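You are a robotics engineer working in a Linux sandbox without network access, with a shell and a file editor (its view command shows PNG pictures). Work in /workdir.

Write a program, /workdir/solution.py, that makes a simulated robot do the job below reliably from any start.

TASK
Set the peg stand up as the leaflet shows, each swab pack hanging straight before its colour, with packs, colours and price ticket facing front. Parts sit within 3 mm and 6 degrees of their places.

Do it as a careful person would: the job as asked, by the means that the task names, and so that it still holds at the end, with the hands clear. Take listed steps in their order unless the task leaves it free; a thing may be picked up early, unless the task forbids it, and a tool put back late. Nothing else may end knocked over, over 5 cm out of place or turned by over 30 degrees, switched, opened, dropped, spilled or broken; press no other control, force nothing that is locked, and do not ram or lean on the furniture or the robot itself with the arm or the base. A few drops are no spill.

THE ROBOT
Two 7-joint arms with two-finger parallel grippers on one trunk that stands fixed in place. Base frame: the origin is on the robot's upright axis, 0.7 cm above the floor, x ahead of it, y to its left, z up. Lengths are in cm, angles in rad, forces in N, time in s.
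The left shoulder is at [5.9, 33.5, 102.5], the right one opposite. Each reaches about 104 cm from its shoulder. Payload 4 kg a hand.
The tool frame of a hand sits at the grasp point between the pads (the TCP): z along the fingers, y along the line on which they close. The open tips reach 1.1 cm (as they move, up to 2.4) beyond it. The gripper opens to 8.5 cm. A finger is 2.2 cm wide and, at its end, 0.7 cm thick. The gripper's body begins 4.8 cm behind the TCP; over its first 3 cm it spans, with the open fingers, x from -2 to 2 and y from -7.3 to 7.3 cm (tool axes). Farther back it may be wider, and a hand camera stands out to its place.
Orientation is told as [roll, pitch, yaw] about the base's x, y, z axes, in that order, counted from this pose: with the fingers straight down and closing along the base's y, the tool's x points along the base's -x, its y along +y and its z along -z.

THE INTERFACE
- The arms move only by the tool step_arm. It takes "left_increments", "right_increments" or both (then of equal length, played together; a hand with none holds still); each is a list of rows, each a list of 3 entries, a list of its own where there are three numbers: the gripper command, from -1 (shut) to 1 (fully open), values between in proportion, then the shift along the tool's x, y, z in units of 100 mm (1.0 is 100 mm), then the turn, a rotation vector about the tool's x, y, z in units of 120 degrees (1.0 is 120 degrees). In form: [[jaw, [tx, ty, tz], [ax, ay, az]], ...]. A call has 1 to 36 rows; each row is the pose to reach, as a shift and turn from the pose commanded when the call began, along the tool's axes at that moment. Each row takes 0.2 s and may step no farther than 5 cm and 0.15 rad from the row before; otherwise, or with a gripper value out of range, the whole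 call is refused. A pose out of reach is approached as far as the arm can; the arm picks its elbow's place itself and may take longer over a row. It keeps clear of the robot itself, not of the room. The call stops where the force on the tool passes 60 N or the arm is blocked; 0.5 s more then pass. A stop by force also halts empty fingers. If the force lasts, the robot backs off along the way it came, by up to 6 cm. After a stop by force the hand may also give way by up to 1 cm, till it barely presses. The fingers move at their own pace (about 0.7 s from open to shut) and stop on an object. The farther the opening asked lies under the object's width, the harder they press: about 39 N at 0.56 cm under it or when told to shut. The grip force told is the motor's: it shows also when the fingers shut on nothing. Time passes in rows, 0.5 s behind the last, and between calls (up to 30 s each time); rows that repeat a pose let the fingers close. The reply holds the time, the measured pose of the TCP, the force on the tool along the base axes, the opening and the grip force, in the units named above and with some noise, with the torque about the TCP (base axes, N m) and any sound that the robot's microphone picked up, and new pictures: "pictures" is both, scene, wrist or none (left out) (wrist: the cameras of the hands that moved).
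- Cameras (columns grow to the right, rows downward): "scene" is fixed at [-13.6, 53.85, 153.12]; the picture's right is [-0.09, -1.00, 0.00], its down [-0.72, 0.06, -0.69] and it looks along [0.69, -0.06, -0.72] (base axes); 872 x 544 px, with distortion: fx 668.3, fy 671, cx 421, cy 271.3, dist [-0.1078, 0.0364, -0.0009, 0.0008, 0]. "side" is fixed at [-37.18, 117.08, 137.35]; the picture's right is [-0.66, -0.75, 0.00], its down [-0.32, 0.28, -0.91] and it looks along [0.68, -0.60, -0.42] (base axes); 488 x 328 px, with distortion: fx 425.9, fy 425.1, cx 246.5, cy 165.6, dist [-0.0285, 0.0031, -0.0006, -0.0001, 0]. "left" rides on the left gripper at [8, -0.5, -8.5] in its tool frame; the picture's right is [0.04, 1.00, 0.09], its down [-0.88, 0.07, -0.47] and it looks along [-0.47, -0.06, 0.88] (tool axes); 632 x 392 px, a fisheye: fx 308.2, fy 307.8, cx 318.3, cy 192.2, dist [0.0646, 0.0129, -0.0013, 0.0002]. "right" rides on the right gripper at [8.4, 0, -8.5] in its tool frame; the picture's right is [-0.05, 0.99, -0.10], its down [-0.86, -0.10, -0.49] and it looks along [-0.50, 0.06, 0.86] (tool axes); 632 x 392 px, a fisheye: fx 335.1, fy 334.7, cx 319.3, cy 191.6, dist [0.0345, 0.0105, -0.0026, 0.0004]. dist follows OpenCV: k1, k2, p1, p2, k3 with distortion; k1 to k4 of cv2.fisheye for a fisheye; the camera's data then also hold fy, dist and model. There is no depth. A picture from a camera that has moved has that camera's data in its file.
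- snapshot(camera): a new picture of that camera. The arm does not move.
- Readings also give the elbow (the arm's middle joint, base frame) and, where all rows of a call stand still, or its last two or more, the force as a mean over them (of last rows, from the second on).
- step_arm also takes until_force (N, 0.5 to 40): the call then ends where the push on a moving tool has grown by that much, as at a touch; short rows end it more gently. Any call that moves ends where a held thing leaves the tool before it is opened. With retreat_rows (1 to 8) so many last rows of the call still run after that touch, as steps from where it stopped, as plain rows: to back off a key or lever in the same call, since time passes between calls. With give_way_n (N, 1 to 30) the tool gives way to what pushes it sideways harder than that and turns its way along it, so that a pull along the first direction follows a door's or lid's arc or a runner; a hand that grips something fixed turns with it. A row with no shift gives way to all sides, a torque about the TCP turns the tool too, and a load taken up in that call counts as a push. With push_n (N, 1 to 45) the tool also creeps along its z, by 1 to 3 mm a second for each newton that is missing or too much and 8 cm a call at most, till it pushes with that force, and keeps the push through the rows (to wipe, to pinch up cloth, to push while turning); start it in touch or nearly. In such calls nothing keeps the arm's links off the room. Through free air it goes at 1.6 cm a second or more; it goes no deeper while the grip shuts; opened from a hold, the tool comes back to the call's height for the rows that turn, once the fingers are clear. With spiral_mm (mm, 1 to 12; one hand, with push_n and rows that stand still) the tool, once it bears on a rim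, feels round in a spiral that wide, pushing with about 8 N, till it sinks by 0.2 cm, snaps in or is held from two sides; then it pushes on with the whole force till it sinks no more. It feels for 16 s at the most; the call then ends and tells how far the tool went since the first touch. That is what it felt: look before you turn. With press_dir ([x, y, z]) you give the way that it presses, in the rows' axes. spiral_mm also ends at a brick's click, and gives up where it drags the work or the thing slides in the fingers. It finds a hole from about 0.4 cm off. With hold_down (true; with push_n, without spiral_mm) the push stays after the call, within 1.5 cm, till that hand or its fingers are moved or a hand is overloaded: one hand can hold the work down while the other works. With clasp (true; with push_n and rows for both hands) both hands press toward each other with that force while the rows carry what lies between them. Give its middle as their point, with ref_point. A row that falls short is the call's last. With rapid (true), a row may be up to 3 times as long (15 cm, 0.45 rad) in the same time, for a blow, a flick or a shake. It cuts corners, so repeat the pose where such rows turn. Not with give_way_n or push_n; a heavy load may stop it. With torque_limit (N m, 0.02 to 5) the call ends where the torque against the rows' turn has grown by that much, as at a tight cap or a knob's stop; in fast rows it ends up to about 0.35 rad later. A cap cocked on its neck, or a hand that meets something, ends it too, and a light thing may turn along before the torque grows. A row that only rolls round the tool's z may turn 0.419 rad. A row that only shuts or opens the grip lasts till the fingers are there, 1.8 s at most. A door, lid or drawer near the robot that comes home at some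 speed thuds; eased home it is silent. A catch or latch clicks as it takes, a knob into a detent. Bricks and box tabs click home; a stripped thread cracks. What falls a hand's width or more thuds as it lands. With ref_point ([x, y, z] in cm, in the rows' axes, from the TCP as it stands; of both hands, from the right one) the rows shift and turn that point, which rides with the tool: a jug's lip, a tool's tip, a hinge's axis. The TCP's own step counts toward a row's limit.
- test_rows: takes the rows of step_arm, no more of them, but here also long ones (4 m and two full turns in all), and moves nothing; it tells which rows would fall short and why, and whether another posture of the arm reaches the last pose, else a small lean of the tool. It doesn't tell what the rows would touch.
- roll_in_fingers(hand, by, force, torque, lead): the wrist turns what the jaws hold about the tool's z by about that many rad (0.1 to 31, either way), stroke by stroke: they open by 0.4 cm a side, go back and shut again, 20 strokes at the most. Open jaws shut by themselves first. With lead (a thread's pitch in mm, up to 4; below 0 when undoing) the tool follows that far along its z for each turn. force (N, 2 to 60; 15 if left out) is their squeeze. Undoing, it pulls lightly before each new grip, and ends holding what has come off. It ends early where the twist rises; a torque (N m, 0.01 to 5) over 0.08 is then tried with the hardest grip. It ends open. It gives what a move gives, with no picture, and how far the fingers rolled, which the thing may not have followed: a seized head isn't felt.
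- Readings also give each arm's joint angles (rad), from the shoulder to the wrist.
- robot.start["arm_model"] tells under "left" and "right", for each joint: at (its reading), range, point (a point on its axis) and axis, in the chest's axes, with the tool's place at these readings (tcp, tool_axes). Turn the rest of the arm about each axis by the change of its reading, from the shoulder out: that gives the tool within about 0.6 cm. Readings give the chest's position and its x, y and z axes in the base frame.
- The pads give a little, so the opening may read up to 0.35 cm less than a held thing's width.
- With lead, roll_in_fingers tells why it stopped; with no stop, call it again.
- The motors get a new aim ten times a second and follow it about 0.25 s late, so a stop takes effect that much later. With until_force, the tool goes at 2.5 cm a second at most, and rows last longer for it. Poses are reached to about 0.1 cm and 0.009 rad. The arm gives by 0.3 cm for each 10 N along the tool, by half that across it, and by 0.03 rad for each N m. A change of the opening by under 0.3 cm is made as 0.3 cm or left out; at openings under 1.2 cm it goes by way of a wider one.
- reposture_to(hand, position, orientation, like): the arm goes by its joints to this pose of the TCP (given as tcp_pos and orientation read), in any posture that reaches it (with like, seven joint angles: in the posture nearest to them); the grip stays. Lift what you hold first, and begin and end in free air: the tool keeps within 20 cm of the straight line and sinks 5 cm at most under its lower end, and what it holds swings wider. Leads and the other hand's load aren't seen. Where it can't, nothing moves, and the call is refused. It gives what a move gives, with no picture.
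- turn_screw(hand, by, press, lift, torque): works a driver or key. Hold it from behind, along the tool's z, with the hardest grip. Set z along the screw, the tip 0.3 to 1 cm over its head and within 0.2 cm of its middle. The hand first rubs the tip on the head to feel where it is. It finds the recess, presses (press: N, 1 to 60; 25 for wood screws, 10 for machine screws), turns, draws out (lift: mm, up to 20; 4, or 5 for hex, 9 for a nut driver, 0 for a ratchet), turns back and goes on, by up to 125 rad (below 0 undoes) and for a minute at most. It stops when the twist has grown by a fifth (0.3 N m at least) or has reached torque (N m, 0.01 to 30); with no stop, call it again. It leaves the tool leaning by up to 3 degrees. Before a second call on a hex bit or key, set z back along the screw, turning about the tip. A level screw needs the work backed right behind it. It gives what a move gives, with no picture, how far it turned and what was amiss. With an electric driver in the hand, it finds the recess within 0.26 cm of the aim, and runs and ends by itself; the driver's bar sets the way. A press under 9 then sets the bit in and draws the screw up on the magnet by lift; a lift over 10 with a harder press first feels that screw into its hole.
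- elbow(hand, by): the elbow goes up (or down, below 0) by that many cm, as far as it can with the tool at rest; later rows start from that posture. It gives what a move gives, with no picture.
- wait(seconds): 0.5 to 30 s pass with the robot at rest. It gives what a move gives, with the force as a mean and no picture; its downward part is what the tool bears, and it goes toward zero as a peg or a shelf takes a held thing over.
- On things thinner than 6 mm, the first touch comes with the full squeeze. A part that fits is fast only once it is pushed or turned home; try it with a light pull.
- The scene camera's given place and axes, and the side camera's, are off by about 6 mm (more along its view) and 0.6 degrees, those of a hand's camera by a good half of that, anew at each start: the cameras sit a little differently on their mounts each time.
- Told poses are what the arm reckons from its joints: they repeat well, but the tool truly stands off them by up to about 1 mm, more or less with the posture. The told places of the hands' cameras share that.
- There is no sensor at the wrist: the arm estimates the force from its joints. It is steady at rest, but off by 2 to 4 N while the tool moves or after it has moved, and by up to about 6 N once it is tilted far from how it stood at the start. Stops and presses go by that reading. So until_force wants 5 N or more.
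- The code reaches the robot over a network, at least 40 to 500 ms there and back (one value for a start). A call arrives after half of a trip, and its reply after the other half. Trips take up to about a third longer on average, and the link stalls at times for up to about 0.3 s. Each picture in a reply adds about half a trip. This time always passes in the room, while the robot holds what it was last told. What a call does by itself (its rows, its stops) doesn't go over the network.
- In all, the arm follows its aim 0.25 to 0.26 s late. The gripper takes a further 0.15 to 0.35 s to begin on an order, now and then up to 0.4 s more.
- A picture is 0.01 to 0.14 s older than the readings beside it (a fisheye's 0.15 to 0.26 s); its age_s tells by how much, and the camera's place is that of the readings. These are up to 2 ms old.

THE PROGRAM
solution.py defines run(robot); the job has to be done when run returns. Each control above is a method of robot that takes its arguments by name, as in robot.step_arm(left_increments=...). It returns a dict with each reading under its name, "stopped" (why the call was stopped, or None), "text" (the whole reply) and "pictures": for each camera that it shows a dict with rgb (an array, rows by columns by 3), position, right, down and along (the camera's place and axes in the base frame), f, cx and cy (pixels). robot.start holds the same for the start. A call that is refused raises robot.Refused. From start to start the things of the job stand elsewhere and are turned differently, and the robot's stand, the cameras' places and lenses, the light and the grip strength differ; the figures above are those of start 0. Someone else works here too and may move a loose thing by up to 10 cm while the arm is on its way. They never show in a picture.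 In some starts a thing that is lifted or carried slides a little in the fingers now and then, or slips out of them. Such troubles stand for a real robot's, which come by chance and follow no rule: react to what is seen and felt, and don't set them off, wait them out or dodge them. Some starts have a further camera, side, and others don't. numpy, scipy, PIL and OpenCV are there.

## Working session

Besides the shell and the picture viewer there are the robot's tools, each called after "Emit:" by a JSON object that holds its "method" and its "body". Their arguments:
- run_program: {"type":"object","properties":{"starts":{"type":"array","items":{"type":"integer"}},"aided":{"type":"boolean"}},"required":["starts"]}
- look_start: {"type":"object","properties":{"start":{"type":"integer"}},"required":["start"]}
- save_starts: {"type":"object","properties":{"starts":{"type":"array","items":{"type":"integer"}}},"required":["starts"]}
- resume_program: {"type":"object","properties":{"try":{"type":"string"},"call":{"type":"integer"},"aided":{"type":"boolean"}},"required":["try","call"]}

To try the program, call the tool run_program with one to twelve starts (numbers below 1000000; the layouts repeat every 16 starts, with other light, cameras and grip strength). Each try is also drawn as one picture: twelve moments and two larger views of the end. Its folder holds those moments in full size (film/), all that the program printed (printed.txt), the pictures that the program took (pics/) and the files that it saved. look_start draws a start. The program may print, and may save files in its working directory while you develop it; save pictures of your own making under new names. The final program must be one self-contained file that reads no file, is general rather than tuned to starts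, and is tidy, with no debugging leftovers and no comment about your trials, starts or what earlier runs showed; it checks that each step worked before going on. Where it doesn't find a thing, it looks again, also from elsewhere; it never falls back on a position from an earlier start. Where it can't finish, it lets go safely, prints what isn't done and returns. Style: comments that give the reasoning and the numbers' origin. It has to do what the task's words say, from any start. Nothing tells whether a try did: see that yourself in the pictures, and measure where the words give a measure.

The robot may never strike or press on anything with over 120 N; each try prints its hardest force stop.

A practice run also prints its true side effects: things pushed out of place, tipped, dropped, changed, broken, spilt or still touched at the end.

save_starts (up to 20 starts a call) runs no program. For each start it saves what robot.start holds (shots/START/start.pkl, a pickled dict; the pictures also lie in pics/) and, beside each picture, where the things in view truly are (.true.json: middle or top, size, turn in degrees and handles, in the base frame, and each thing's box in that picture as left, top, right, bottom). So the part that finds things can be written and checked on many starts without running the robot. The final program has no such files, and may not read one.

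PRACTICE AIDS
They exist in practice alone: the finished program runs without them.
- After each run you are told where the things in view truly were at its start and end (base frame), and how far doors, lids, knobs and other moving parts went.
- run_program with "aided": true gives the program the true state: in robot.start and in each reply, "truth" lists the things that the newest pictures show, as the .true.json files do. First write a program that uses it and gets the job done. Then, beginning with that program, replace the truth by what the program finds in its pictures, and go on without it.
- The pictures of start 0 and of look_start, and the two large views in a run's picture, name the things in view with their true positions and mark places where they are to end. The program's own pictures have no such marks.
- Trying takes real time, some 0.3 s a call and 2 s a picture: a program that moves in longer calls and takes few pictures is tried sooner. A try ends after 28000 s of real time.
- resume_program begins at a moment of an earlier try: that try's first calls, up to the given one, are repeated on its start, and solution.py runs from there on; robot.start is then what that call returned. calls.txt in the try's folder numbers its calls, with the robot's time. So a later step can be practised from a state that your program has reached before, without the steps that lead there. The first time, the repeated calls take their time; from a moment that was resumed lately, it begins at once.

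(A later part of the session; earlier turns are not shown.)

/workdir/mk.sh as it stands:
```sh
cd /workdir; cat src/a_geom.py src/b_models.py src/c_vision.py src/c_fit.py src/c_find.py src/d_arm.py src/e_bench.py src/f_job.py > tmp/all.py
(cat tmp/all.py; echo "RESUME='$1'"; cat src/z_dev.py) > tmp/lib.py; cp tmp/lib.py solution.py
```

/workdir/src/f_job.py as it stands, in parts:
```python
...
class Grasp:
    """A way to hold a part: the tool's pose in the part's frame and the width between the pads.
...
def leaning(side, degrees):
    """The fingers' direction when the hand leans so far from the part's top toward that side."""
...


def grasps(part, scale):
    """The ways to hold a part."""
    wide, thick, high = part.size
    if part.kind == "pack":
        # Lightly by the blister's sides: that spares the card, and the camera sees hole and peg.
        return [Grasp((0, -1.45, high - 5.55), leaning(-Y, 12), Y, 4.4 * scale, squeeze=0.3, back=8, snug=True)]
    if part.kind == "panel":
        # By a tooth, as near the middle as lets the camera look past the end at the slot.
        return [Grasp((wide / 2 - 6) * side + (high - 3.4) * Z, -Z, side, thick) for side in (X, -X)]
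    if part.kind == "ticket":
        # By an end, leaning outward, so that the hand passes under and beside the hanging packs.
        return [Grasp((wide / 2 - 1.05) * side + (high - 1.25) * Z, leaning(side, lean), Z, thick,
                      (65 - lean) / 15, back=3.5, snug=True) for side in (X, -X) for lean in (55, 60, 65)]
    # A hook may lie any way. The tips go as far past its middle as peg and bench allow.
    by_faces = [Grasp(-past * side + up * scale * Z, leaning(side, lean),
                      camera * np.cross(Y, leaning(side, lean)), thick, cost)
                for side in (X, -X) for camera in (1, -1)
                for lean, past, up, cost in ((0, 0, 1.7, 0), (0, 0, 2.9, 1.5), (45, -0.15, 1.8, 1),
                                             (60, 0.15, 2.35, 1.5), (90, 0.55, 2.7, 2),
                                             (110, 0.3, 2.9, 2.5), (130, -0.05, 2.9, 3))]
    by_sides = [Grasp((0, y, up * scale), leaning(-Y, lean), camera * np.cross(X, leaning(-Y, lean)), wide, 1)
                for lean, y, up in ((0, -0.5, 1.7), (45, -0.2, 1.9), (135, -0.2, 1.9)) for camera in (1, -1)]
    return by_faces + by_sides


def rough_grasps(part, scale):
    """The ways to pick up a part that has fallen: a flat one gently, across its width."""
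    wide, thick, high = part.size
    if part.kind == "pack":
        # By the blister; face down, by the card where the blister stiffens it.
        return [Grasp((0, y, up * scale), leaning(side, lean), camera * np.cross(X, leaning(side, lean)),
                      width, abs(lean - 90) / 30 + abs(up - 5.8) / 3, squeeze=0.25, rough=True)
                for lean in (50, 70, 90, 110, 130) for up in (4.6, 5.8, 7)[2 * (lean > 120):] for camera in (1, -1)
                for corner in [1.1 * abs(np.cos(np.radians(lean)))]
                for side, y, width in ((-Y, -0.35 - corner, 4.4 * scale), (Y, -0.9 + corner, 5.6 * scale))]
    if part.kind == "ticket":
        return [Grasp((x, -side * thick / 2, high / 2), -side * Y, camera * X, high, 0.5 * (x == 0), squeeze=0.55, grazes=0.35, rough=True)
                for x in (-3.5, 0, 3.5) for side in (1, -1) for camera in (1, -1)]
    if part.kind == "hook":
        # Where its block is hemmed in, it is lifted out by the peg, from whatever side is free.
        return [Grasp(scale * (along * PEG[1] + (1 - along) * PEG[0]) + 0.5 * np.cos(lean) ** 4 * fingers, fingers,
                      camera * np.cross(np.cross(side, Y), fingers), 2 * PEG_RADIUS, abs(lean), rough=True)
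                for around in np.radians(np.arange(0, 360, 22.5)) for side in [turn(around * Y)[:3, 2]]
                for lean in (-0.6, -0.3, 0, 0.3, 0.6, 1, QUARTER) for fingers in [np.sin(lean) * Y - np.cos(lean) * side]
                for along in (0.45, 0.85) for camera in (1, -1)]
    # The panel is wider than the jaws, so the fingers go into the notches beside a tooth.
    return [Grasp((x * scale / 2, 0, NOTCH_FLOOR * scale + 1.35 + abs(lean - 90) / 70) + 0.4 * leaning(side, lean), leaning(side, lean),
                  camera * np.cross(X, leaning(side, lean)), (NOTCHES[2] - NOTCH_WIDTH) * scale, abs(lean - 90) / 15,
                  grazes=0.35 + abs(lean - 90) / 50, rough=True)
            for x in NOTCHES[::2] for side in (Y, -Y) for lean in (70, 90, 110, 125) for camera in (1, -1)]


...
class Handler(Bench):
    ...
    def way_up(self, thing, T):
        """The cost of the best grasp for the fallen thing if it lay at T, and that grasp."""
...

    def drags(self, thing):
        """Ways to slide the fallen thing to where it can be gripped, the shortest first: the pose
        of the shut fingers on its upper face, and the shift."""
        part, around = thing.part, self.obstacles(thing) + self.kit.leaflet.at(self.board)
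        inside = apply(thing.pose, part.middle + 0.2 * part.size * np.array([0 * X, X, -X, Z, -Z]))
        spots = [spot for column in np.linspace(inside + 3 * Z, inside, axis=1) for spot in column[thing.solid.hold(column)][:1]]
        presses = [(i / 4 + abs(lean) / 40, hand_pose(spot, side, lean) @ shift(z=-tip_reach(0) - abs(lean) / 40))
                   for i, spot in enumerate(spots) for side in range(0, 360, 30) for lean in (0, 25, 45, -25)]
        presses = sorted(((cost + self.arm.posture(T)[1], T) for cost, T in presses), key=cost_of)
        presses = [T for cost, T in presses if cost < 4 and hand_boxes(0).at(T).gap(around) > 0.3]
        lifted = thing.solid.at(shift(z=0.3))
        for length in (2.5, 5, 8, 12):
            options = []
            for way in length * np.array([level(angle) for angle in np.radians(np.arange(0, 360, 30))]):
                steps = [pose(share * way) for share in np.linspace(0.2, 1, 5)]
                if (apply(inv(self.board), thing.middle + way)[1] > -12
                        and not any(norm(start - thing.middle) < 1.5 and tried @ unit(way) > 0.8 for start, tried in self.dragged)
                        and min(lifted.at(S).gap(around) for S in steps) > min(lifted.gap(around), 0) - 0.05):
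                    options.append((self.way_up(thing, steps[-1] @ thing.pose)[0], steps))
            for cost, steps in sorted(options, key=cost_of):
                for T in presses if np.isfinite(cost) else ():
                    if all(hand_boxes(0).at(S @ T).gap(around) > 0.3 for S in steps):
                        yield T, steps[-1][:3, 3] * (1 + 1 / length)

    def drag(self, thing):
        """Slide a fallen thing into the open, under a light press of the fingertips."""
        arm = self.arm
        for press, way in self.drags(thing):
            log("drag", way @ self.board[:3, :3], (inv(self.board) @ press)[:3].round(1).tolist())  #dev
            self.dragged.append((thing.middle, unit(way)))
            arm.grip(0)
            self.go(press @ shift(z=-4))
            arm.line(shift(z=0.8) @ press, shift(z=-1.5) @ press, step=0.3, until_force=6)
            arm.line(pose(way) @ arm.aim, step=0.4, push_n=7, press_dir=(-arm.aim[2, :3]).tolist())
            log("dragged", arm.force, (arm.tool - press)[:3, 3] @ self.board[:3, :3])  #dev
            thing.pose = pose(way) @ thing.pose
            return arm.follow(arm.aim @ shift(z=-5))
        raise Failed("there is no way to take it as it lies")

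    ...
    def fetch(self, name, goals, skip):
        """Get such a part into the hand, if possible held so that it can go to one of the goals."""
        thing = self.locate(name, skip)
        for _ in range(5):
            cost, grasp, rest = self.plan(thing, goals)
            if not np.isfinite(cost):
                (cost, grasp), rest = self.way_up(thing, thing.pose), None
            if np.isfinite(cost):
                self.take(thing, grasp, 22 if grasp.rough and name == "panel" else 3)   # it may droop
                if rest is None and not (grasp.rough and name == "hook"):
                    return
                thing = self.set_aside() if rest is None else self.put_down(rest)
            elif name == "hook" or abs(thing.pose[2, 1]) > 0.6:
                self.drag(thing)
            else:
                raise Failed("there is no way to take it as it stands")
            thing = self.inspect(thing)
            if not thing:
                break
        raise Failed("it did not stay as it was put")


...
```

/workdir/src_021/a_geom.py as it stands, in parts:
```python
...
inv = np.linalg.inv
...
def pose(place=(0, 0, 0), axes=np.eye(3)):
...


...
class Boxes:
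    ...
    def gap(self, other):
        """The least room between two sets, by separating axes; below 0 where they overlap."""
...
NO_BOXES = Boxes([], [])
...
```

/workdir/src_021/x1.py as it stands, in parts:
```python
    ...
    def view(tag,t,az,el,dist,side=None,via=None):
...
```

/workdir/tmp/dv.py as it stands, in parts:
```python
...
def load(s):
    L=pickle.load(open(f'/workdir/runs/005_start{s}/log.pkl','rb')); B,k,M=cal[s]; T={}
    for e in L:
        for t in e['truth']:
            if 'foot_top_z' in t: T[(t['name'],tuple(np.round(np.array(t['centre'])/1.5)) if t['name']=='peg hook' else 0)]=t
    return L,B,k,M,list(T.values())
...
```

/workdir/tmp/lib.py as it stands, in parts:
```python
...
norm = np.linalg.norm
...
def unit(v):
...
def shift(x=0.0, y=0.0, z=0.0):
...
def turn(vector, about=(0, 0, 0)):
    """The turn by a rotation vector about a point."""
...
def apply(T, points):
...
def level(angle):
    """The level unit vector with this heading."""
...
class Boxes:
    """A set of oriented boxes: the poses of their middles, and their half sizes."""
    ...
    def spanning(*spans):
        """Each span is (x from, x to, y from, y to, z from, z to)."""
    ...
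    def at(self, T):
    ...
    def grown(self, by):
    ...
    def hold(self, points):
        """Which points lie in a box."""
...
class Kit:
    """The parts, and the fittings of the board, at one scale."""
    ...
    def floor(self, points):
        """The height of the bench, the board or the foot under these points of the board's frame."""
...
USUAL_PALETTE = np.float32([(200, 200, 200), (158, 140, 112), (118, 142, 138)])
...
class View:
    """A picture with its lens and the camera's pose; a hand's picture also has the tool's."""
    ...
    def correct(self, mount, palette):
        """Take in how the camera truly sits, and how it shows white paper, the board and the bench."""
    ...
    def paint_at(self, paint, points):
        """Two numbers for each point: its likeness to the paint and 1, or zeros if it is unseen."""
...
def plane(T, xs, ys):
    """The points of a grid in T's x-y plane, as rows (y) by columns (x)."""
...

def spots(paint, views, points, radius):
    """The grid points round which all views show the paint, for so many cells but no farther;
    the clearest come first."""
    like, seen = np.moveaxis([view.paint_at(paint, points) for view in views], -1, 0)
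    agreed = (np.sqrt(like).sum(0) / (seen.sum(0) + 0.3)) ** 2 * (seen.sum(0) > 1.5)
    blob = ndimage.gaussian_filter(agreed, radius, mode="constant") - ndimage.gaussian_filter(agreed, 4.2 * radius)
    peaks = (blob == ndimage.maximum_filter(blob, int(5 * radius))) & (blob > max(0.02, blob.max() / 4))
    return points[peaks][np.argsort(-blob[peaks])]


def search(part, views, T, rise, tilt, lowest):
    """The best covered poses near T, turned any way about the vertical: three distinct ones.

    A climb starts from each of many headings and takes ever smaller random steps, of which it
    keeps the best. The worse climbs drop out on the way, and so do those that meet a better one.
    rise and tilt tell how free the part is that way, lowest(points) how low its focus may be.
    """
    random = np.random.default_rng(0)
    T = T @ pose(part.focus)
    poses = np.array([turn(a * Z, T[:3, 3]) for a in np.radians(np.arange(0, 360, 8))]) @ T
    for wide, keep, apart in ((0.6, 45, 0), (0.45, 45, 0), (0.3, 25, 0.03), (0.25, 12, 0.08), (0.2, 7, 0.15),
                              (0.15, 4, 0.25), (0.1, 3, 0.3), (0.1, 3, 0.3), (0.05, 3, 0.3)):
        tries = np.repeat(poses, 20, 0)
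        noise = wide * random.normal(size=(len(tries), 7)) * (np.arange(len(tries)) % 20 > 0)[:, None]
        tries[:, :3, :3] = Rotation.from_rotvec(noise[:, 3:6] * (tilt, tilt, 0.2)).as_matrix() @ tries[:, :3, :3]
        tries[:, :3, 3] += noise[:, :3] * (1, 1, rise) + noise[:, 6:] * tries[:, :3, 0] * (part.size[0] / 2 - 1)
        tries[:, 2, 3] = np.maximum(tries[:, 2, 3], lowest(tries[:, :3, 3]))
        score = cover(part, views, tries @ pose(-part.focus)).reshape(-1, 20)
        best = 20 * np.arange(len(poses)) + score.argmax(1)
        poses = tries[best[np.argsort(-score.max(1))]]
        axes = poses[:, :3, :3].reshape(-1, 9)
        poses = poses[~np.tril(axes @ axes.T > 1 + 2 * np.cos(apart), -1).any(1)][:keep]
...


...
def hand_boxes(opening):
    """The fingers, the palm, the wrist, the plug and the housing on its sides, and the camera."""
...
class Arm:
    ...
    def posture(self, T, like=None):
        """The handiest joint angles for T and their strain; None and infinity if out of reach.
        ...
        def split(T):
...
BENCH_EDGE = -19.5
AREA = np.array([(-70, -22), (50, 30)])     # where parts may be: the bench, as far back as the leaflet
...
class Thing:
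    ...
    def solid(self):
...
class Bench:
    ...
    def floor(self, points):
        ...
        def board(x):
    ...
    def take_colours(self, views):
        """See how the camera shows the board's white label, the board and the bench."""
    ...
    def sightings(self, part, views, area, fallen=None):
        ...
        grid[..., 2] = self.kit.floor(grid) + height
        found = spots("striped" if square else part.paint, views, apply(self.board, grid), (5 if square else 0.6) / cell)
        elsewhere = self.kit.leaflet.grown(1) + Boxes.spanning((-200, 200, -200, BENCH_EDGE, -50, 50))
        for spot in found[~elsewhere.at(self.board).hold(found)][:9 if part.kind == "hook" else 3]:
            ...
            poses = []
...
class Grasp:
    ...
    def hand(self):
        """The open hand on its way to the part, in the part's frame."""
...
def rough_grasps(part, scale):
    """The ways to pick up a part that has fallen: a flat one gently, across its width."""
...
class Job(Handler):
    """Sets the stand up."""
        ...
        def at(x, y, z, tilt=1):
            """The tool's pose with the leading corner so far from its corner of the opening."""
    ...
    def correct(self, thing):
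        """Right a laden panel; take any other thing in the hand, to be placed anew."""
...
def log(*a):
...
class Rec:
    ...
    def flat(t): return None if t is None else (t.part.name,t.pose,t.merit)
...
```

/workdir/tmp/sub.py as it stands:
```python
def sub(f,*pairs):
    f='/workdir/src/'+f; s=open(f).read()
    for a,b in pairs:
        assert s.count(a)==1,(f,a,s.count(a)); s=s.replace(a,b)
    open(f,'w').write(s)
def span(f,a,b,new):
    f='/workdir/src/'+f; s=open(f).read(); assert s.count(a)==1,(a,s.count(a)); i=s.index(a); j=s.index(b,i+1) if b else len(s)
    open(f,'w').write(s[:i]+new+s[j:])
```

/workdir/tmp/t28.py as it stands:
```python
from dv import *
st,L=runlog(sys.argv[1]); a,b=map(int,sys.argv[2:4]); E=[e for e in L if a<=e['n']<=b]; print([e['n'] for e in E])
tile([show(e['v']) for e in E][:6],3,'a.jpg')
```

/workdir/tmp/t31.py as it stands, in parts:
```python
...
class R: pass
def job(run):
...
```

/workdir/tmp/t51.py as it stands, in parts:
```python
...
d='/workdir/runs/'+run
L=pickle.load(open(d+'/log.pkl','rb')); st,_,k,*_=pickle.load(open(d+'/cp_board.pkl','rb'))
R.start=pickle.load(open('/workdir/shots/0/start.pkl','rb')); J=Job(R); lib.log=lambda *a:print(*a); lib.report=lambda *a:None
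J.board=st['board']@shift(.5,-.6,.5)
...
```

```bash
cd /workdir/tmp; cat > e.py <<'E'
from sub import *
span('c_find.py','def spots(','def search(','''def spots(paint, views, points, radius, rises):
    """The grid points round which, at one of these rises, all views show the paint for so many
    cells but no farther; the clearest come first."""
    def agreement(rise):
        like, seen = np.moveaxis([view.paint_at(paint, points + rise * Z) for view in views], -1, 0)
        return (np.sqrt(like).sum(0) / (seen.sum(0) + 0.3)) ** 2 * (seen.sum(0) > 1.5)

    agreed = np.max([agreement(rise) for rise in rises], 0)
    blob = ndimage.gaussian_filter(agreed, radius, mode="constant") - ndimage.gaussian_filter(agreed, 4.2 * radius)
    peaks = (blob == ndimage.maximum_filter(blob, int(5 * radius))) & (blob > max(0.02, blob.max() / 5))
    return points[peaks][np.argsort(-blob[peaks])]


''')
sub('e_bench.py',('''        found = spots("striped" if square else part.paint, views, apply(self.board, grid), (5 if square else 0.6) / cell)
''','''        found = spots("striped" if square else part.paint, views, apply(self.board, grid), (5 if square else 0.6) / cell,
                      (0, 2) if part.kind == "hook" else (0,))      # upright, its block is higher
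'''))
E
python3 e.py; cd ..; sh mk.sh; cd tmp; cat > t52.py <<'E'
# rank of true hooks among the seeds
from dv import *
import lib,glob
from t31 import R
R.start=pickle.load(open('/workdir/shots/0/start.pkl','rb')); lib.log=lib.report=lambda *a:None
D={}
for d in sorted(glob.glob('/workdir/runs/02[1-9]*'))+sorted(glob.glob('/workdir/runs/01[7-9]*')): D.setdefault(d.split('start')[1],d)
for s,d in D.items():
    L=pickle.load(open(d+'/log.pkl','rb'))[:6]; st,_,k,*_=pickle.load(open(d+'/cp_board.pkl','rb')); J=Job(R); J.board,J.kit,J.mount=st['board'],Kit(k),st['mount']
    V=[View(e['pic'],e['tool'],e['w']).correct(J.mount,USUAL_PALETTE) for e in L]; J.take_colours(V)
    T={tuple(np.round(np.array(t['centre'])/2)):t for e in L for t in e['truth'] if 'hook' in t['name']}
    grid = plane(np.eye(4), *(np.arange(*ends, .4) for ends in AREA.T)); grid[..., 2] = J.kit.floor(grid) + 1.4*k
    elsewhere = J.kit.leaflet.grown(1) + Boxes.spanning((-200, 200, -200, BENCH_EDGE, -50, 50)); out=[]
    for rises in ((0,),(0,2)):
        F=spots('black',V,apply(J.board,grid),1.5,rises); F=F[~elsewhere.at(J.board).hold(F)]
        out.append(sorted(next((i for i,f in enumerate(F) if norm((f-t['centre'])[:2])<4),99) for t in T.values()))
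    print(s,*out,end=' | ')
E
python3 t52.py
```

```text
13 [0, 1, 2] [0, 1, 2] | 15 [0, 0, 1] [0, 1, 1] | 8 [0, 1, 2] [0, 1, 2] | 0 [0, 1, 2] [0, 1, 2] | 1 [0, 1, 2] [0, 1, 2] | 11 [0, 1, 2] [0, 1, 2] | 2 [0, 1, 6] [0, 1, 2] | 3 [0, 1, 2] [0, 1, 2] | 5 [0, 1, 2] [0, 1, 2] | 6 [0, 1, 2] [0, 1, 2] | 100 [0, 1, 2] [0, 1, 2] | 101 [0, 1, 2] [0, 1, 2] | 102 [0, 1, 2] [0, 1, 2] | 103 [0, 1, 2] [0, 1, 2] | 96 [0, 1, 2] [0, 1, 2] | 97 [0, 1, 2] [0, 1, 2] | 98 [0, 1, 99] [0, 1, 3] | 99 [0, 1, 2] [0, 1, 2] | 211 [0, 1, 2] [0, 1, 2] | 213 [0, 1, 2] [0, 1, 2] | 216 [0, 1, 2] [0, 1, 2] | 24 [0, 1, 2] [0, 1, 2] | 28 [0, 1, 2] [0, 1, 2] | 34 [0, 1, 5] [0, 1, 2] | Traceback (most recent call last):
  File "/workdir/tmp/t52.py", line 9, in <module>
    L=pickle.load(open(d+'/log.pkl','rb'))[:6]; st,_,k,*_=pickle.load(open(d+'/cp_board.pkl','rb')); J=Job(R); J.board,J.kit,J.mount=st['board'],Kit(k),st['mount']
                                                                      ~~~~^^^^^^^^^^^^^^^^^^^^^^^^
FileNotFoundError: [Errno 2] No such file or directory: '/workdir/runs/017_start10/cp_board.pkl'
```

```bash
cd /workdir; grep -n "=====\|TROUBLE\|found green\|DROP\|left the" runs/027_start34/dbg.txt | cut -c1-220 | sed -n 7,24p; ls runs/027_start34/film
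```

```text
110:[176 342s] ===== blue pack 0
129:[204 387s] ===== green pack 0
130:[211 399s] #58 found green pack m0.38 [29.5   0.03 -0.03] [ 0.  -0.  -0.1] 0.91 [0.38, 0.37, 0.37] ERR [-0.01  0.03 -0.02] yaw -45/-44.0 tilt 0/0
137:[219 415s]    >> stopped in row 13 (left hand): the held thing left the tool; the commanded pose is now the measured one ['heard: thud']
138:[219 415s] TROUBLE green pack the arm stopped in row 13 (left hand): the held thing left the tool; the commanded pose is now the measured one
139:[221 418s] ===== green pack 1
140:[227 430s] #61 found green pack m0.55 [13.32 -0.49  1.85] [ 86.  -22.3  21.2] 0.795 [0.55, 0.55, 0.54] ERR [ 0.04 -0.02 -0.3 ] yaw -45/-45.0 tilt 88/90
141:[233 441s] #62 found green pack m0.65 [13.25 -0.52  2.4 ] [ 88.2 -22.3  21.1] 0.887 [0.65, 0.65, 0.64] ERR [ 0.02 -0.03  0.06] yaw -45/-45.0 tilt 90/90
145:[233 441s] TROUBLE green pack there is no way to take it as it lies
146:[235 447s] ===== green pack 2
147:[241 458s] #63 found green pack m0.59 [13.29 -0.47  2.29] [ 87.3 -23.3  22.1] 0.844 [0.59, 0.59, 0.59] ERR [0.06 0.   0.01] yaw -45/-45.0 tilt 90/90
151:[241 458s] TROUBLE green pack there is no way to take it as it lies
152:[243 463s] ===== green pack 3
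153:[249 472s] #64 found green pack m0.51 [13.31 -0.45  2.29] [ 86.9 -23.7  22.4] 0.791 [0.51, 0.51, 0.51] ERR [0.06 0.02 0.04] yaw -45/-45.0 tilt 89/90
157:[249 472s] TROUBLE green pack there is no way to take it as it lies
158:[251 478s] ===== green pack 4
159:[257 487s] #65 found green pack m0.56 [13.28 -0.48  2.3 ] [ 86.8 -23.6  22.4] 0.825 [0.56, 0.55, 0.55] ERR [ 0.05 -0.01  0.06] yaw -45/-45.0 tilt 89/90
163:[257 487s] TROUBLE green pack there is no way to take it as it lies
00_0s.png
01_42s.png
02_66s.png
03_90s.png
04_119s.png
05_163s.png
06_223s.png
07_277s.png
08_352s.png
09_438s.png
10_541s.png
11_654s.png
```

```bash
cd /workdir/tmp; python3 t28.py 027_start34 228 233
```

```text
[229, 231, 233]
```

View /workdir/tmp/a.jpg

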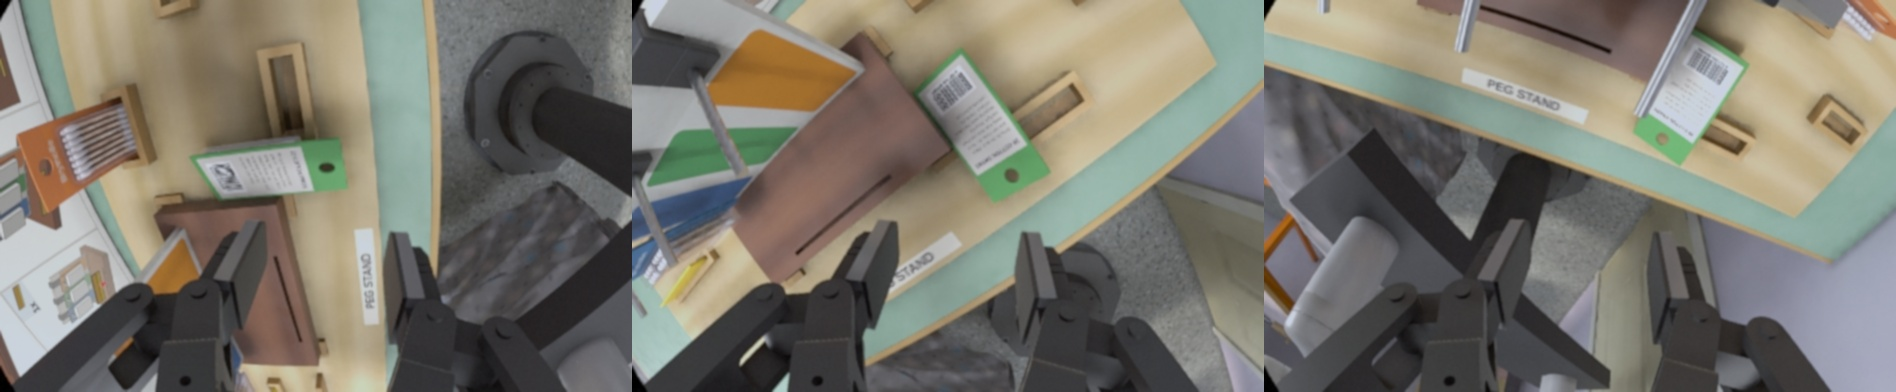

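```bash
cd /workdir/tmp; cat > t53.py <<'E'
from t31 import *
J=job('027_start34'); th=[t for t in J.loose if 'green' in t.part.name][0]; T=th.pose
print((inv(J.board)@T)[:3])
for g in rough_grasps(th.part,J.kit.scale):
    tool=T@g.pose
    if tool[2,2]>.1: continue
    H=g.hand().at(T)
    print(g.pose[:3,3],g.pose[:3,2],g.pose[2,0].round(1),'strain %.1f'%J.arm.posture(tool)[1],'fit %.2f built %.2f ground %.2f'%(H.gap(J.kit.fittings.at(J.board)),H.gap(sum((t.solid for t in J.built),NO_BOXES)),H.gap(J.kit.ground.at(J.board))))
E
python3 t53.py; cat ../src/a_geom.py | sed -n 75,160p
```

```text
[[ 0.88 -0.47 -0.01 13.25]
 [-0.02 -0.   -1.   -0.5 ]
 [ 0.47  0.88 -0.01  2.43]]
[0.   1.36 5.76] [ 0.   -0.77 -0.64] -0.8 strain 2.3 fit -1.36 built 1.62 ground -0.10
[0.   1.36 5.76] [ 0.   -0.77 -0.64] 0.8 strain 2.7 fit -1.36 built 6.44 ground -0.10
[0.   1.36 6.92] [ 0.   -0.77 -0.64] -0.8 strain 2.6 fit -0.44 built 2.51 ground -0.11
[0.   1.36 6.92] [ 0.   -0.77 -0.64] 0.8 strain 2.9 fit -0.44 built 7.49 ground -0.11
[0.   1.36 8.09] [ 0.   -0.77 -0.64] -0.8 strain inf fit 0.26 built 3.40 ground -0.13
[0.   1.36 8.09] [ 0.   -0.77 -0.64] 0.8 strain inf fit 0.26 built 8.38 ground -0.13
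[0.   1.38 5.15] [ 0.   -0.94 -0.34] -0.9 strain 0.9 fit -1.59 built -2.38 ground -0.08
[0.   1.38 5.15] [ 0.   -0.94 -0.34] 0.9 strain 1.3 fit -1.59 built 2.45 ground -0.08
[0.   1.38 6.31] [ 0.   -0.94 -0.34] -0.9 strain 1.1 fit -0.66 built -1.22 ground -0.09
[0.   1.38 6.31] [ 0.   -0.94 -0.34] 0.9 strain 1.5 fit -0.66 built 3.54 ground -0.09
[0.   1.38 7.48] [ 0.   -0.94 -0.34] -0.9 strain 1.4 fit -0.23 built -0.46 ground -0.10
[0.   1.38 7.48] [ 0.   -0.94 -0.34] 0.9 strain 1.7 fit -0.23 built 4.64 ground -0.10
[0.   1.13 4.46] [ 0. -1. -0.] -1.0 strain 0.3 fit -1.96 built -2.85 ground -0.07
[0.   1.13 4.46] [ 0. -1. -0.] 1.0 strain 1.0 fit -1.96 built -1.38 ground -0.07
[0.   1.13 5.62] [ 0. -1. -0.] -1.0 strain 0.4 fit -0.80 built -2.08 ground -0.08
[0.   1.13 5.62] [ 0. -1. -0.] 1.0 strain 1.0 fit -0.80 built -1.26 ground -0.08
[0.   1.13 6.78] [ 0. -1. -0.] -1.0 strain 0.4 fit -0.57 built -2.80 ground -0.09
[0.   1.13 6.78] [ 0. -1. -0.] 1.0 strain 1.1 fit -0.57 built -0.65 ground -0.09
[0.   1.38 3.76] [ 0.   -0.94  0.34] -0.9 strain 0.2 fit -2.23 built -5.14 ground -0.06
[0.   1.38 3.76] [ 0.   -0.94  0.34] 0.9 strain 1.4 fit -2.23 built -5.14 ground -0.06
[0.   1.38 4.93] [ 0.   -0.94  0.34] -0.9 strain 0.2 fit -1.82 built -4.21 ground -0.07
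[0.   1.38 4.93] [ 0.   -0.94  0.34] 0.9 strain 1.3 fit -1.82 built -4.21 ground -0.07
[0.   1.38 6.09] [ 0.   -0.94  0.34] -0.9 strain 0.2 fit -0.76 built -3.54 ground -0.08
[0.   1.38 6.09] [ 0.   -0.94  0.34] 0.9 strain 1.3 fit -0.76 built -3.54 ground -0.08
[0.   1.36 5.48] [ 0.   -0.77  0.64] -0.8 strain 0.1 fit -1.62 built -5.88 ground -0.11
[0.   1.36 5.48] [ 0.   -0.77  0.64] 0.8 strain 1.7 fit -1.62 built -5.88 ground -0.11
def between(A, B, step, angle, sink=np.inf):
    """Poses on the straight way from A (left out) to B, at most step and angle apart, and each
    at most sink under the one before."""
    way, spin = B[:3, 3] - A[:3, 3], rotvec(inv(A) @ B)
    n = int(max(norm(way) / step, norm(spin) / angle, -way[2] / sink)) + 1
    return [pose(way * k / n) @ A @ turn(spin * k / n) for k in range(1, n + 1)]


class Boxes:
    """A set of oriented boxes: the poses of their middles, and their half sizes."""

    def __init__(self, poses, halves):
        self.poses, self.halves = np.reshape(poses, (-1, 4, 4)), np.reshape(halves, (-1, 3))

    @staticmethod
    def spanning(*spans):
        """Each span is (x from, x to, y from, y to, z from, z to)."""
        spans = np.reshape(spans, (-1, 3, 2))
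        return Boxes([pose(m) for m in spans.mean(2)], np.ptp(spans, axis=2) / 2)

    def __add__(self, other):
        return Boxes(np.r_[self.poses, other.poses], np.r_[self.halves, other.halves])

    def at(self, T):
        return Boxes(T @ self.poses, self.halves)

    def grown(self, by):
        return Boxes(self.poses, self.halves + by)

    def corners(self):
        signs = np.array(list(itertools.product((-1, 1), repeat=3)))
        return np.concatenate([apply(T, signs * h) for T, h in zip(self.poses, self.halves)])

    def hold(self, points):
        """Which points lie in a box."""
        local = (np.asarray(points) - self.poses[:, None, :3, 3]) @ self.poses[:, :3, :3]
        return (abs(local) <= self.halves[:, None]).all(2).any(0)

    def edges(self, step):
        """Pieces of the whole's outer edges: middle, extent and the two faces' normals."""
        for (T, half), i, signs in itertools.product(zip(self.poses, self.halves), range(3),
                                                     itertools.product((-1, 1), repeat=2)):
            faces = np.delete(T[:3, :3].T, i, 0) * np.c_[[*signs]]
            n = int(2 * half[i] / step) + 2
            for t in np.linspace(-half[i], half[i], 2 * n + 1)[1::2]:
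                point = T[:3, 3] + np.delete(half, i) @ faces + t * T[:3, i]
                if not self.hold(point + 0.001 * np.array([(1, 1), (1, -1), (-1, 1)]) @ faces).any():
                    yield point, T[:3, i] * 2 * half[i] / n, faces

    def gap(self, other):
        """The least room between two sets, by separating axes; below 0 where they overlap."""
        if not len(self.poses) or not len(other.poses):
            return np.inf
        a, b = np.broadcast_arrays(self.poses[:, None, :3, :3].swapaxes(2, 3),
                                   other.poses[None, :, :3, :3].swapaxes(2, 3))
        crossed = np.cross(a[:, :, :, None], b[:, :, None]).reshape(*a.shape[:2], 9, 3)
        # The small addend gives parallel edges, which have no cross product, a valid axis.
        axes = np.concatenate([a, b, unit(crossed + 1e-6)], axis=2)
        apart = other.poses[None, :, :3, 3] - self.poses[:, None, :3, 3]
        room = (abs(axes @ apart[..., None])[..., 0]
                - (abs(axes @ a.swapaxes(2, 3)) * self.halves[:, None, None]).sum(3)
                - (abs(axes @ b.swapaxes(2, 3)) * other.halves[None, :, None]).sum(3))
        return room.max(2).min()

    def hide(self, points, eye):
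        """Which points have a box between them and the eye."""
        axes, middles = self.poses[:, :3, :3], self.poses[:, None, :3, 3]
        start, way = (points - middles) @ axes, (eye - points) @ axes + 1e-12
        ends = np.stack([(s * self.halves[:, None] - start) / way for s in (-1, 1)])
        enter, leave = ends.min(0).max(2), ends.max(0).min(2)
        return (np.maximum(enter, 0) < np.minimum(leave, 1)).any(0)


NO_BOXES = Boxes([], [])


class Failed(Exception):
    """A step did not work; the text says what was seen or felt."""


class Hopeless(Failed):
    """The same, where another attempt would go just the same way."""
```

```bash
cd /workdir/tmp; cat > e.py <<'E'
from sub import *
span('f_job.py','        # By the blister; face down','    if part.kind == "ticket":\n        return [Grasp((x, -side','''        # By the blister; face down, by the card where the blister stiffens it, which may be askew.
        return [Grasp((0, y, up * scale), skewed @ leaning(side, lean), camera * skewed @ np.cross(X, leaning(side, lean)),
                      width * np.cos(skew), abs(lean - 90) / 30 + abs(up - 5.8) / 3 + 6 * abs(skew), squeeze=0.25, rough=True)
                for lean in (50, 70, 90, 110, 130) for up in (4.6, 5.8, 7, 7.8)[2 * (lean > 120):] for camera in (1, -1)
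                for corner in [1.1 * abs(np.cos(np.radians(lean)))]
                for side, y, width, skew in [(-Y, -0.35 - corner, 4.4 * scale, 0)]
                + [(Y, corner - 0.9 - 1.4 * abs(skew), 5.6 * scale, skew) for skew in (-0.25, 0, 0.25)]
                for skewed in [turn(skew * Z)[:3, :3]]]
''')
span('f_job.py','        lifted = thing.solid.at(shift(z=0.3))','    def drag(self','''        lifted, roomy = thing.solid.at(shift(z=0.3)), []

        def pressed(options):
            for cost, steps in sorted(options, key=cost_of):
                for T in presses if np.isfinite(cost) else ():
                    if all(hand_boxes(0).at(S @ T).gap(around) > 0.3 for S in steps):
                        yield T, steps[-1][:3, 3] + unit(steps[-1][:3, 3])      # the fingers slip a bit

        for length in (2.5, 5, 8, 12):
            options = []
            for way in length * np.array([level(angle) for angle in np.radians(np.arange(0, 360, 30))]) @ self.board[:3, :3].T:
                steps = [pose(share * way) for share in np.linspace(0.2, 1, 5)]
                if (apply(inv(self.board), thing.middle + way)[1] > -12
                        and not any(norm(start - thing.middle) < 1.5 and tried @ unit(way) > 0.8 for start, tried in self.dragged)
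                        and min(lifted.at(S).gap(around) for S in steps) > min(lifted.gap(around), 0) - 0.1):
                    options.append((self.way_up(thing, steps[-1] @ thing.pose)[0], steps))
                    roomy.append((length / 10 - min(lifted.at(steps[-1]).gap(around), 2.5), steps))
            yield from pressed(options)
        yield from pressed(roomy)

''')
sub('f_job.py',('''        """Ways to slide the fallen thing to where it can be gripped, the shortest first: the pose
        of the shut fingers on its upper face, and the shift."""''','''        """Ways to slide the fallen thing: the pose of the shut fingers on it, and the shift. First come
        the shortest to where it can be gripped, then those to where it has room to fall flat."""'''),
('elif name == "hook" or abs(thing.pose[2, 1]) > 0.6:','elif name == "hook" or thing.pose[2, 2] < 0.8:'))
E
python3 e.py; sh ../mk.sh; cat > t53.py <<'E'
from t31 import *
J=job('027_start34'); th=[t for t in J.loose if 'green' in t.part.name][0]; T=th.pose
t=time.time(); c,g=J.way_up(th,T); print(c,g and g.pose[:3],time.time()-t)
t=time.time(); print([(w@J.board[:3,:3],(inv(J.board)@T)[:3,2:].T) for T,w in itertools.islice(J.drags(th),1)],time.time()-t)
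E
python3 t53.py; grep -n "orange" ../runs/027_start213/dbg.txt | cut -c1-230 | sed -n 2,22p
```

```text
4.498480932415288 [[-0.   -0.97 -0.25  0.51]
 [-0.    0.25 -0.97  0.75]
 [ 1.    0.   -0.    7.56]] 0.2606513500213623
[(array([-0. , -3.5,  0. ]), array([[ 0.  ,  0.  , -1.  ],
       [13.18, -5.85,  4.86]]))] 0.746816873550415
146:[232 456s] ===== orange pack 0
147:[240 470s] #67 found orange pack m0.26 [17.68  7.1  -0.05] [0.1 0.  0.1] 0.792 [0.26, 0.26, 0.2] ERR [-0.07  0.08 -0.1 ] yaw -51/-51.0 tilt 0/0
151:[244 477s] #68 hover orange pack m1.00 [17.68  7.07 -0.04] [0.2 0.1 0.1] 0.8 [0.51] 2.0 [-0.016 -0.023  0.009] ERR [-0.06  0.05 -0.09] yaw -51/-51.0 tilt 0/0
153:[248 486s] #69 load orange pack m0.60 [17.52  7.28  3.05] [1.5 0.  0.1] [ 0.15 -0.   -0.06] [-0.1  1.9  0. ] 0 4.09 ERR [-0.01  0.08 -0.11] yaw -51/-51.0 tilt 2/1
155:[250 490s] #70 load orange pack m0.66 [ 5.9  -5.48  6.96] [ 3.2  0.  -0. ] [ 0.15 -0.01 -0.15] [-0.3  0.6  0.1] 0 4.09 ERR [-0.    0.   -0.03] yaw -51/-51.0 tilt 3/3
156:[252 492s] #71 load orange pack m0.64 [ 5.91 -2.78  7.04] [ 3.3 -0.  -0. ] [ 0.17  0.01 -0.25] [-0.2 -0.7  0. ] 0 4.09 ERR [ 0.07 -0.06  0.05] yaw -51/-51.0 tilt 3/5
159:[254 496s] #73 load orange pack m0.18 [5.97 1.19 6.7 ] [8.7 0.3 0.1] [-0.25  0.03 -0.08] [-0.   3.4 -0. ] 0 4.09 ERR [ 0.03 -0.22  0.09] yaw -51/-51.0 tilt 9/19
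163:[262 507s] #76 review orange pack m1.00 [ 6.11 -1.23  6.19] [ 5.   0.  -0.1] 0.114 [0.016] [-0.04 -2.23 -0.01] [ 0.  -0.  -0.1] ERR [1.23 6.48 9.57] yaw -51/-51.0 tilt 5/115
165:[266 512s] #78 review orange pack m1.00 [6.1  1.03 6.41] [ 5. -0. -0.] 0.0 [-0.001] [-0. -0. -0.] [ 0. -0.  0.] ERR [1.23 8.73 9.79] yaw -51/-51.0 tilt 5/115
166:[266 512s] TROUBLE orange pack it is not seen at its place
167:[268 515s] ===== orange pack 1
168:[276 534s] #79 found orange pack m0.31 [ 4.84 -4.43  4.63] [115.8   0.    0.1] 0.764 [0.31, 0.31, 0.31] ERR [-0.02 -0.04 -0.02] yaw -51/-51.0 tilt 116/115
169:[282 549s] #80 found orange pack m0.60 [ 4.8  -4.48  4.58] [115.8   0.4   0.2] 0.872 [0.6, 0.6, 0.6] ERR [-0.04 -0.1  -0.07] yaw -50/-51.0 tilt 116/115
173:[285 556s] #81 hover orange pack m1.00 [ 4.86 -4.45  4.61] [115.7   0.3   0.1] 0.934 [0.564] 2.0 [ 0.057 -0.024  0.031] ERR [ 0.01 -0.08 -0.03] yaw -51/-51.0 tilt 116/115
175:[289 564s] #82 load orange pack m0.92 [ 4.69 -4.43  7.55] [115.   -0.1   0.3] [0.17 0.04 0.15] [-0.  -0.3  0. ] 0 5.17 ERR [ 0.04  0.01 -0.04] yaw -51/-51.0 tilt 115/115
178:[291 569s] #83 load orange pack m0.90 [20.95 -7.46 26.71] [ 73.  -63.8 -63. ] [-0.02  0.03  0.01] [ 0.   0.3 -0. ] 0 5.17 ERR [-0.12 -0.07  0.03] yaw -133/-133.0 tilt 90/90
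181:[305 600s] #84 hover orange pack m1.00 [20.08 -7.53 24.7 ] [  0.2  -0.2 -82. ] 0.404 [0.447] 2.0 [-0.01   0.052  0.129] ERR [ 0.02 -0.    0.15] yaw -133/-133.0 tilt 0/0
184:[311 620s] #85 load orange pack m0.62 [20.05 -7.57 24.68] [ -0.5   0.3 -82. ] [0.27 0.03 0.08] [ 0.1 -0.6  0. ] 0 4.12 ERR [ 0.06 -0.02  0.14] yaw -133/-133.0 tilt 1/0
186:[313 625s] #86 load orange pack m0.69 [ 5.77 -5.32  6.77] [ 5.8  0.1 -0.2] [0.21 0.03 0.2 ] [0.2 0.3 0. ] 0 4.03 ERR [ 0.01 -0.05  0.04] yaw -51/-51.0 tilt 6/6
187:[315 627s] #87 load orange pack m0.67 [ 5.83 -2.67  6.87] [ 4.8 -0.1 -0.2] [ 0.22 -0.09  0.25] [ 0.1  0.4 -0. ] 0 4.03 ERR [ 0.03 -0.02 -0.05] yaw -51/-51.0 tilt 5/5
190:[317 631s] #89 load orange pack m0.80 [5.96 0.76 6.76] [ 4.5 -0.2 -0.1] [0.17 0.03 0.21] [0.1 0.  0. ] 0 4.03 ERR [ 0.02 -0.06 -0.05] yaw -51/-51.0 tilt 4/5
```

```bash
cd /workdir/tmp; sed -n 156,162p ../runs/027_start213/dbg.txt | cut -c1-230; echo; awk '/===== blue pack 0/{c++} c==1' ../runs/027_start216/dbg.txt | grep -v "plan\|chosen\|^   " | cut -c1-230 | sed -n 4,24p; python3 t28.py 027_start213 250 262
```

```text
[252 492s] #71 load orange pack m0.64 [ 5.91 -2.78  7.04] [ 3.3 -0.  -0. ] [ 0.17  0.01 -0.25] [-0.2 -0.7  0. ] 0 4.09 ERR [ 0.07 -0.06  0.05] yaw -51/-51.0 tilt 3/5
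[252 492s] #72 base hook m1.00 [ 6.19  3.17 15.07] [ 1.2 -0.1 -1.2] 0.513 ERR [-0.02 -0.04 -0.08] yaw -52/-51.0 tilt 1/0
[253 496s] thread True [ 1.214 -2.151 -1.8  ]
[254 496s] #73 load orange pack m0.18 [5.97 1.19 6.7 ] [8.7 0.3 0.1] [-0.25  0.03 -0.08] [-0.   3.4 -0. ] 0 4.09 ERR [ 0.03 -0.22  0.09] yaw -51/-51.0 tilt 9/19
[254 496s] #74 base hook m1.00 [ 6.14  3.91 15.05] [-2.  -0.1 -0.1] 0.332 ERR [-0.02 -0.62 -0.17] yaw -51/-51.0 tilt 2/5
[255 499s] lowered [ 0.773  0.789 -2.4  ]
[262 507s] #75 base hook m1.00 [ 6.17  2.96 15.06] [ 1.4 -0.1 -0.4] 0.649 ERR [ 0.04 -0.05 -0.1 ] yaw -51/-51.0 tilt 1/1

[190 360s] #48 hover blue pack m1.00 [17.65 -7.06 -0.1 ] [-0.8  0.1  0.2] 0.759 [0.476] 2.0 [ 0.014 -0.031  0.009] ERR [-0.13  0.04 -0.14] yaw -41/-41.0 tilt 1/0
[192 366s] gripped 4.08 4.142 [-0.9  2.5 -1.1]
[194 368s] #49 load blue pack m0.76 [17.74 -6.98  3.1 ] [-0.6 -0.1  0.2] [ 0.11 -0.01 -0.17] [0.1 0.4 0.1] 0 4.08 ERR [-0.06  0.11  0.06] yaw -41/-41.0 tilt 1/0
[194 368s] low way 12 13.865
[196 371s] #50 load blue pack m0.78 [-6.07 -5.02  6.82] [ 4.8 -0.4 -0.1] [ 0.12  0.01 -0.16] [0.1 0.5 0.1] 0 4.08 ERR [-0.1   0.14  0.1 ] yaw -41/-42.0 tilt 5/5
[198 372s] #51 load blue pack m0.80 [-6.13 -2.4   6.83] [ 4.8 -0.4 -0.1] [ 0.14  0.03 -0.18] [0.1 0.6 0. ] 0 4.08 ERR [-0.11  0.14  0.12] yaw -41/-42.0 tilt 5/5
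[198 372s] #52 base hook m1.00 [-6.19  3.42 15.05] [ 0.4  0.6 -0.2] 0.608 ERR [-0.05  0.23 -0.09] yaw -42/-41.0 tilt 1/0
[199 376s] thread True [-1.497 -2.385 -1.1  ]
[200 376s] #53 load blue pack m0.09 [-6.08  1.16  6.4 ] [ 5.4 -0.5 -0.1] [-0.24 -0.02 -0.02] [ 0.  1. -0.] 0 4.08 ERR [-0.1  -0.11 -0.13] yaw -41/-42.0 tilt 5/17
[200 376s] TROUBLE blue pack it is not in the fingers as it was taken
[200 376s] ===== blue pack 1
[201 377s] lowered [-0.847  0.053  0.2  ]
[208 384s] #54 base hook m1.00 [-6.15  3.3  15.09] [0.3 0.6 0.1] 0.787 ERR [-0.    0.1  -0.05] yaw -41/-42.0 tilt 1/0
[208 384s] #55 review blue pack m1.00 [-6.14  1.34  6.42] [5. 0. 0.] 0.0 [0.] [-0.  0.  0.] [0. 0. 0.] ERR [-0.68  9.07  9.8 ] yaw -41/-42.0 tilt 5/115
[212 390s] #56 base hook m1.00 [-6.23  3.32 15.09] [ 0.3  0.6 -0.8] 0.758 ERR [-0.12  0.12 -0.05] yaw -42/-42.0 tilt 1/0
[212 390s] #57 review blue pack m1.00 [-6.26  1.36  6.42] [5. 0. 0.] 0.0 [0.] [ 0. -0.  0.] [ 0. -0. -0.] ERR [-0.8   9.09  9.8 ] yaw -41/-42.0 tilt 5/115
[212 390s] TROUBLE blue pack it is not seen at its place
[214 392s] ===== blue pack 2
[220 399s] #58 found blue pack m0.53 [-5.67 -4.43  4.8 ] [116.1   0.3   0. ] 0.917 [0.53, 0.53, 0.53] ERR [-0.2  -0.02  0.07] yaw -41/-42.0 tilt 116/115
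[226 413s] #59 found blue pack m0.68 [-5.59 -4.35  4.53] [115.2  -0.6   0.5] 0.92 [0.68, 0.67, 0.67] ERR [-0.12  0.01 -0.13] yaw -42/-42.0 tilt 115/115
[229 420s] #60 hover blue pack m1.00 [-5.62 -4.36  4.53] [115.2  -0.5   0.5] 0.86 [0.769] 2.0 [-0.033  0.006 -0.002] ERR [-0.15 -0.01 -0.13] yaw -42/-42.0 tilt 115/115
[250, 252, 254, 256, 260, 262]
```

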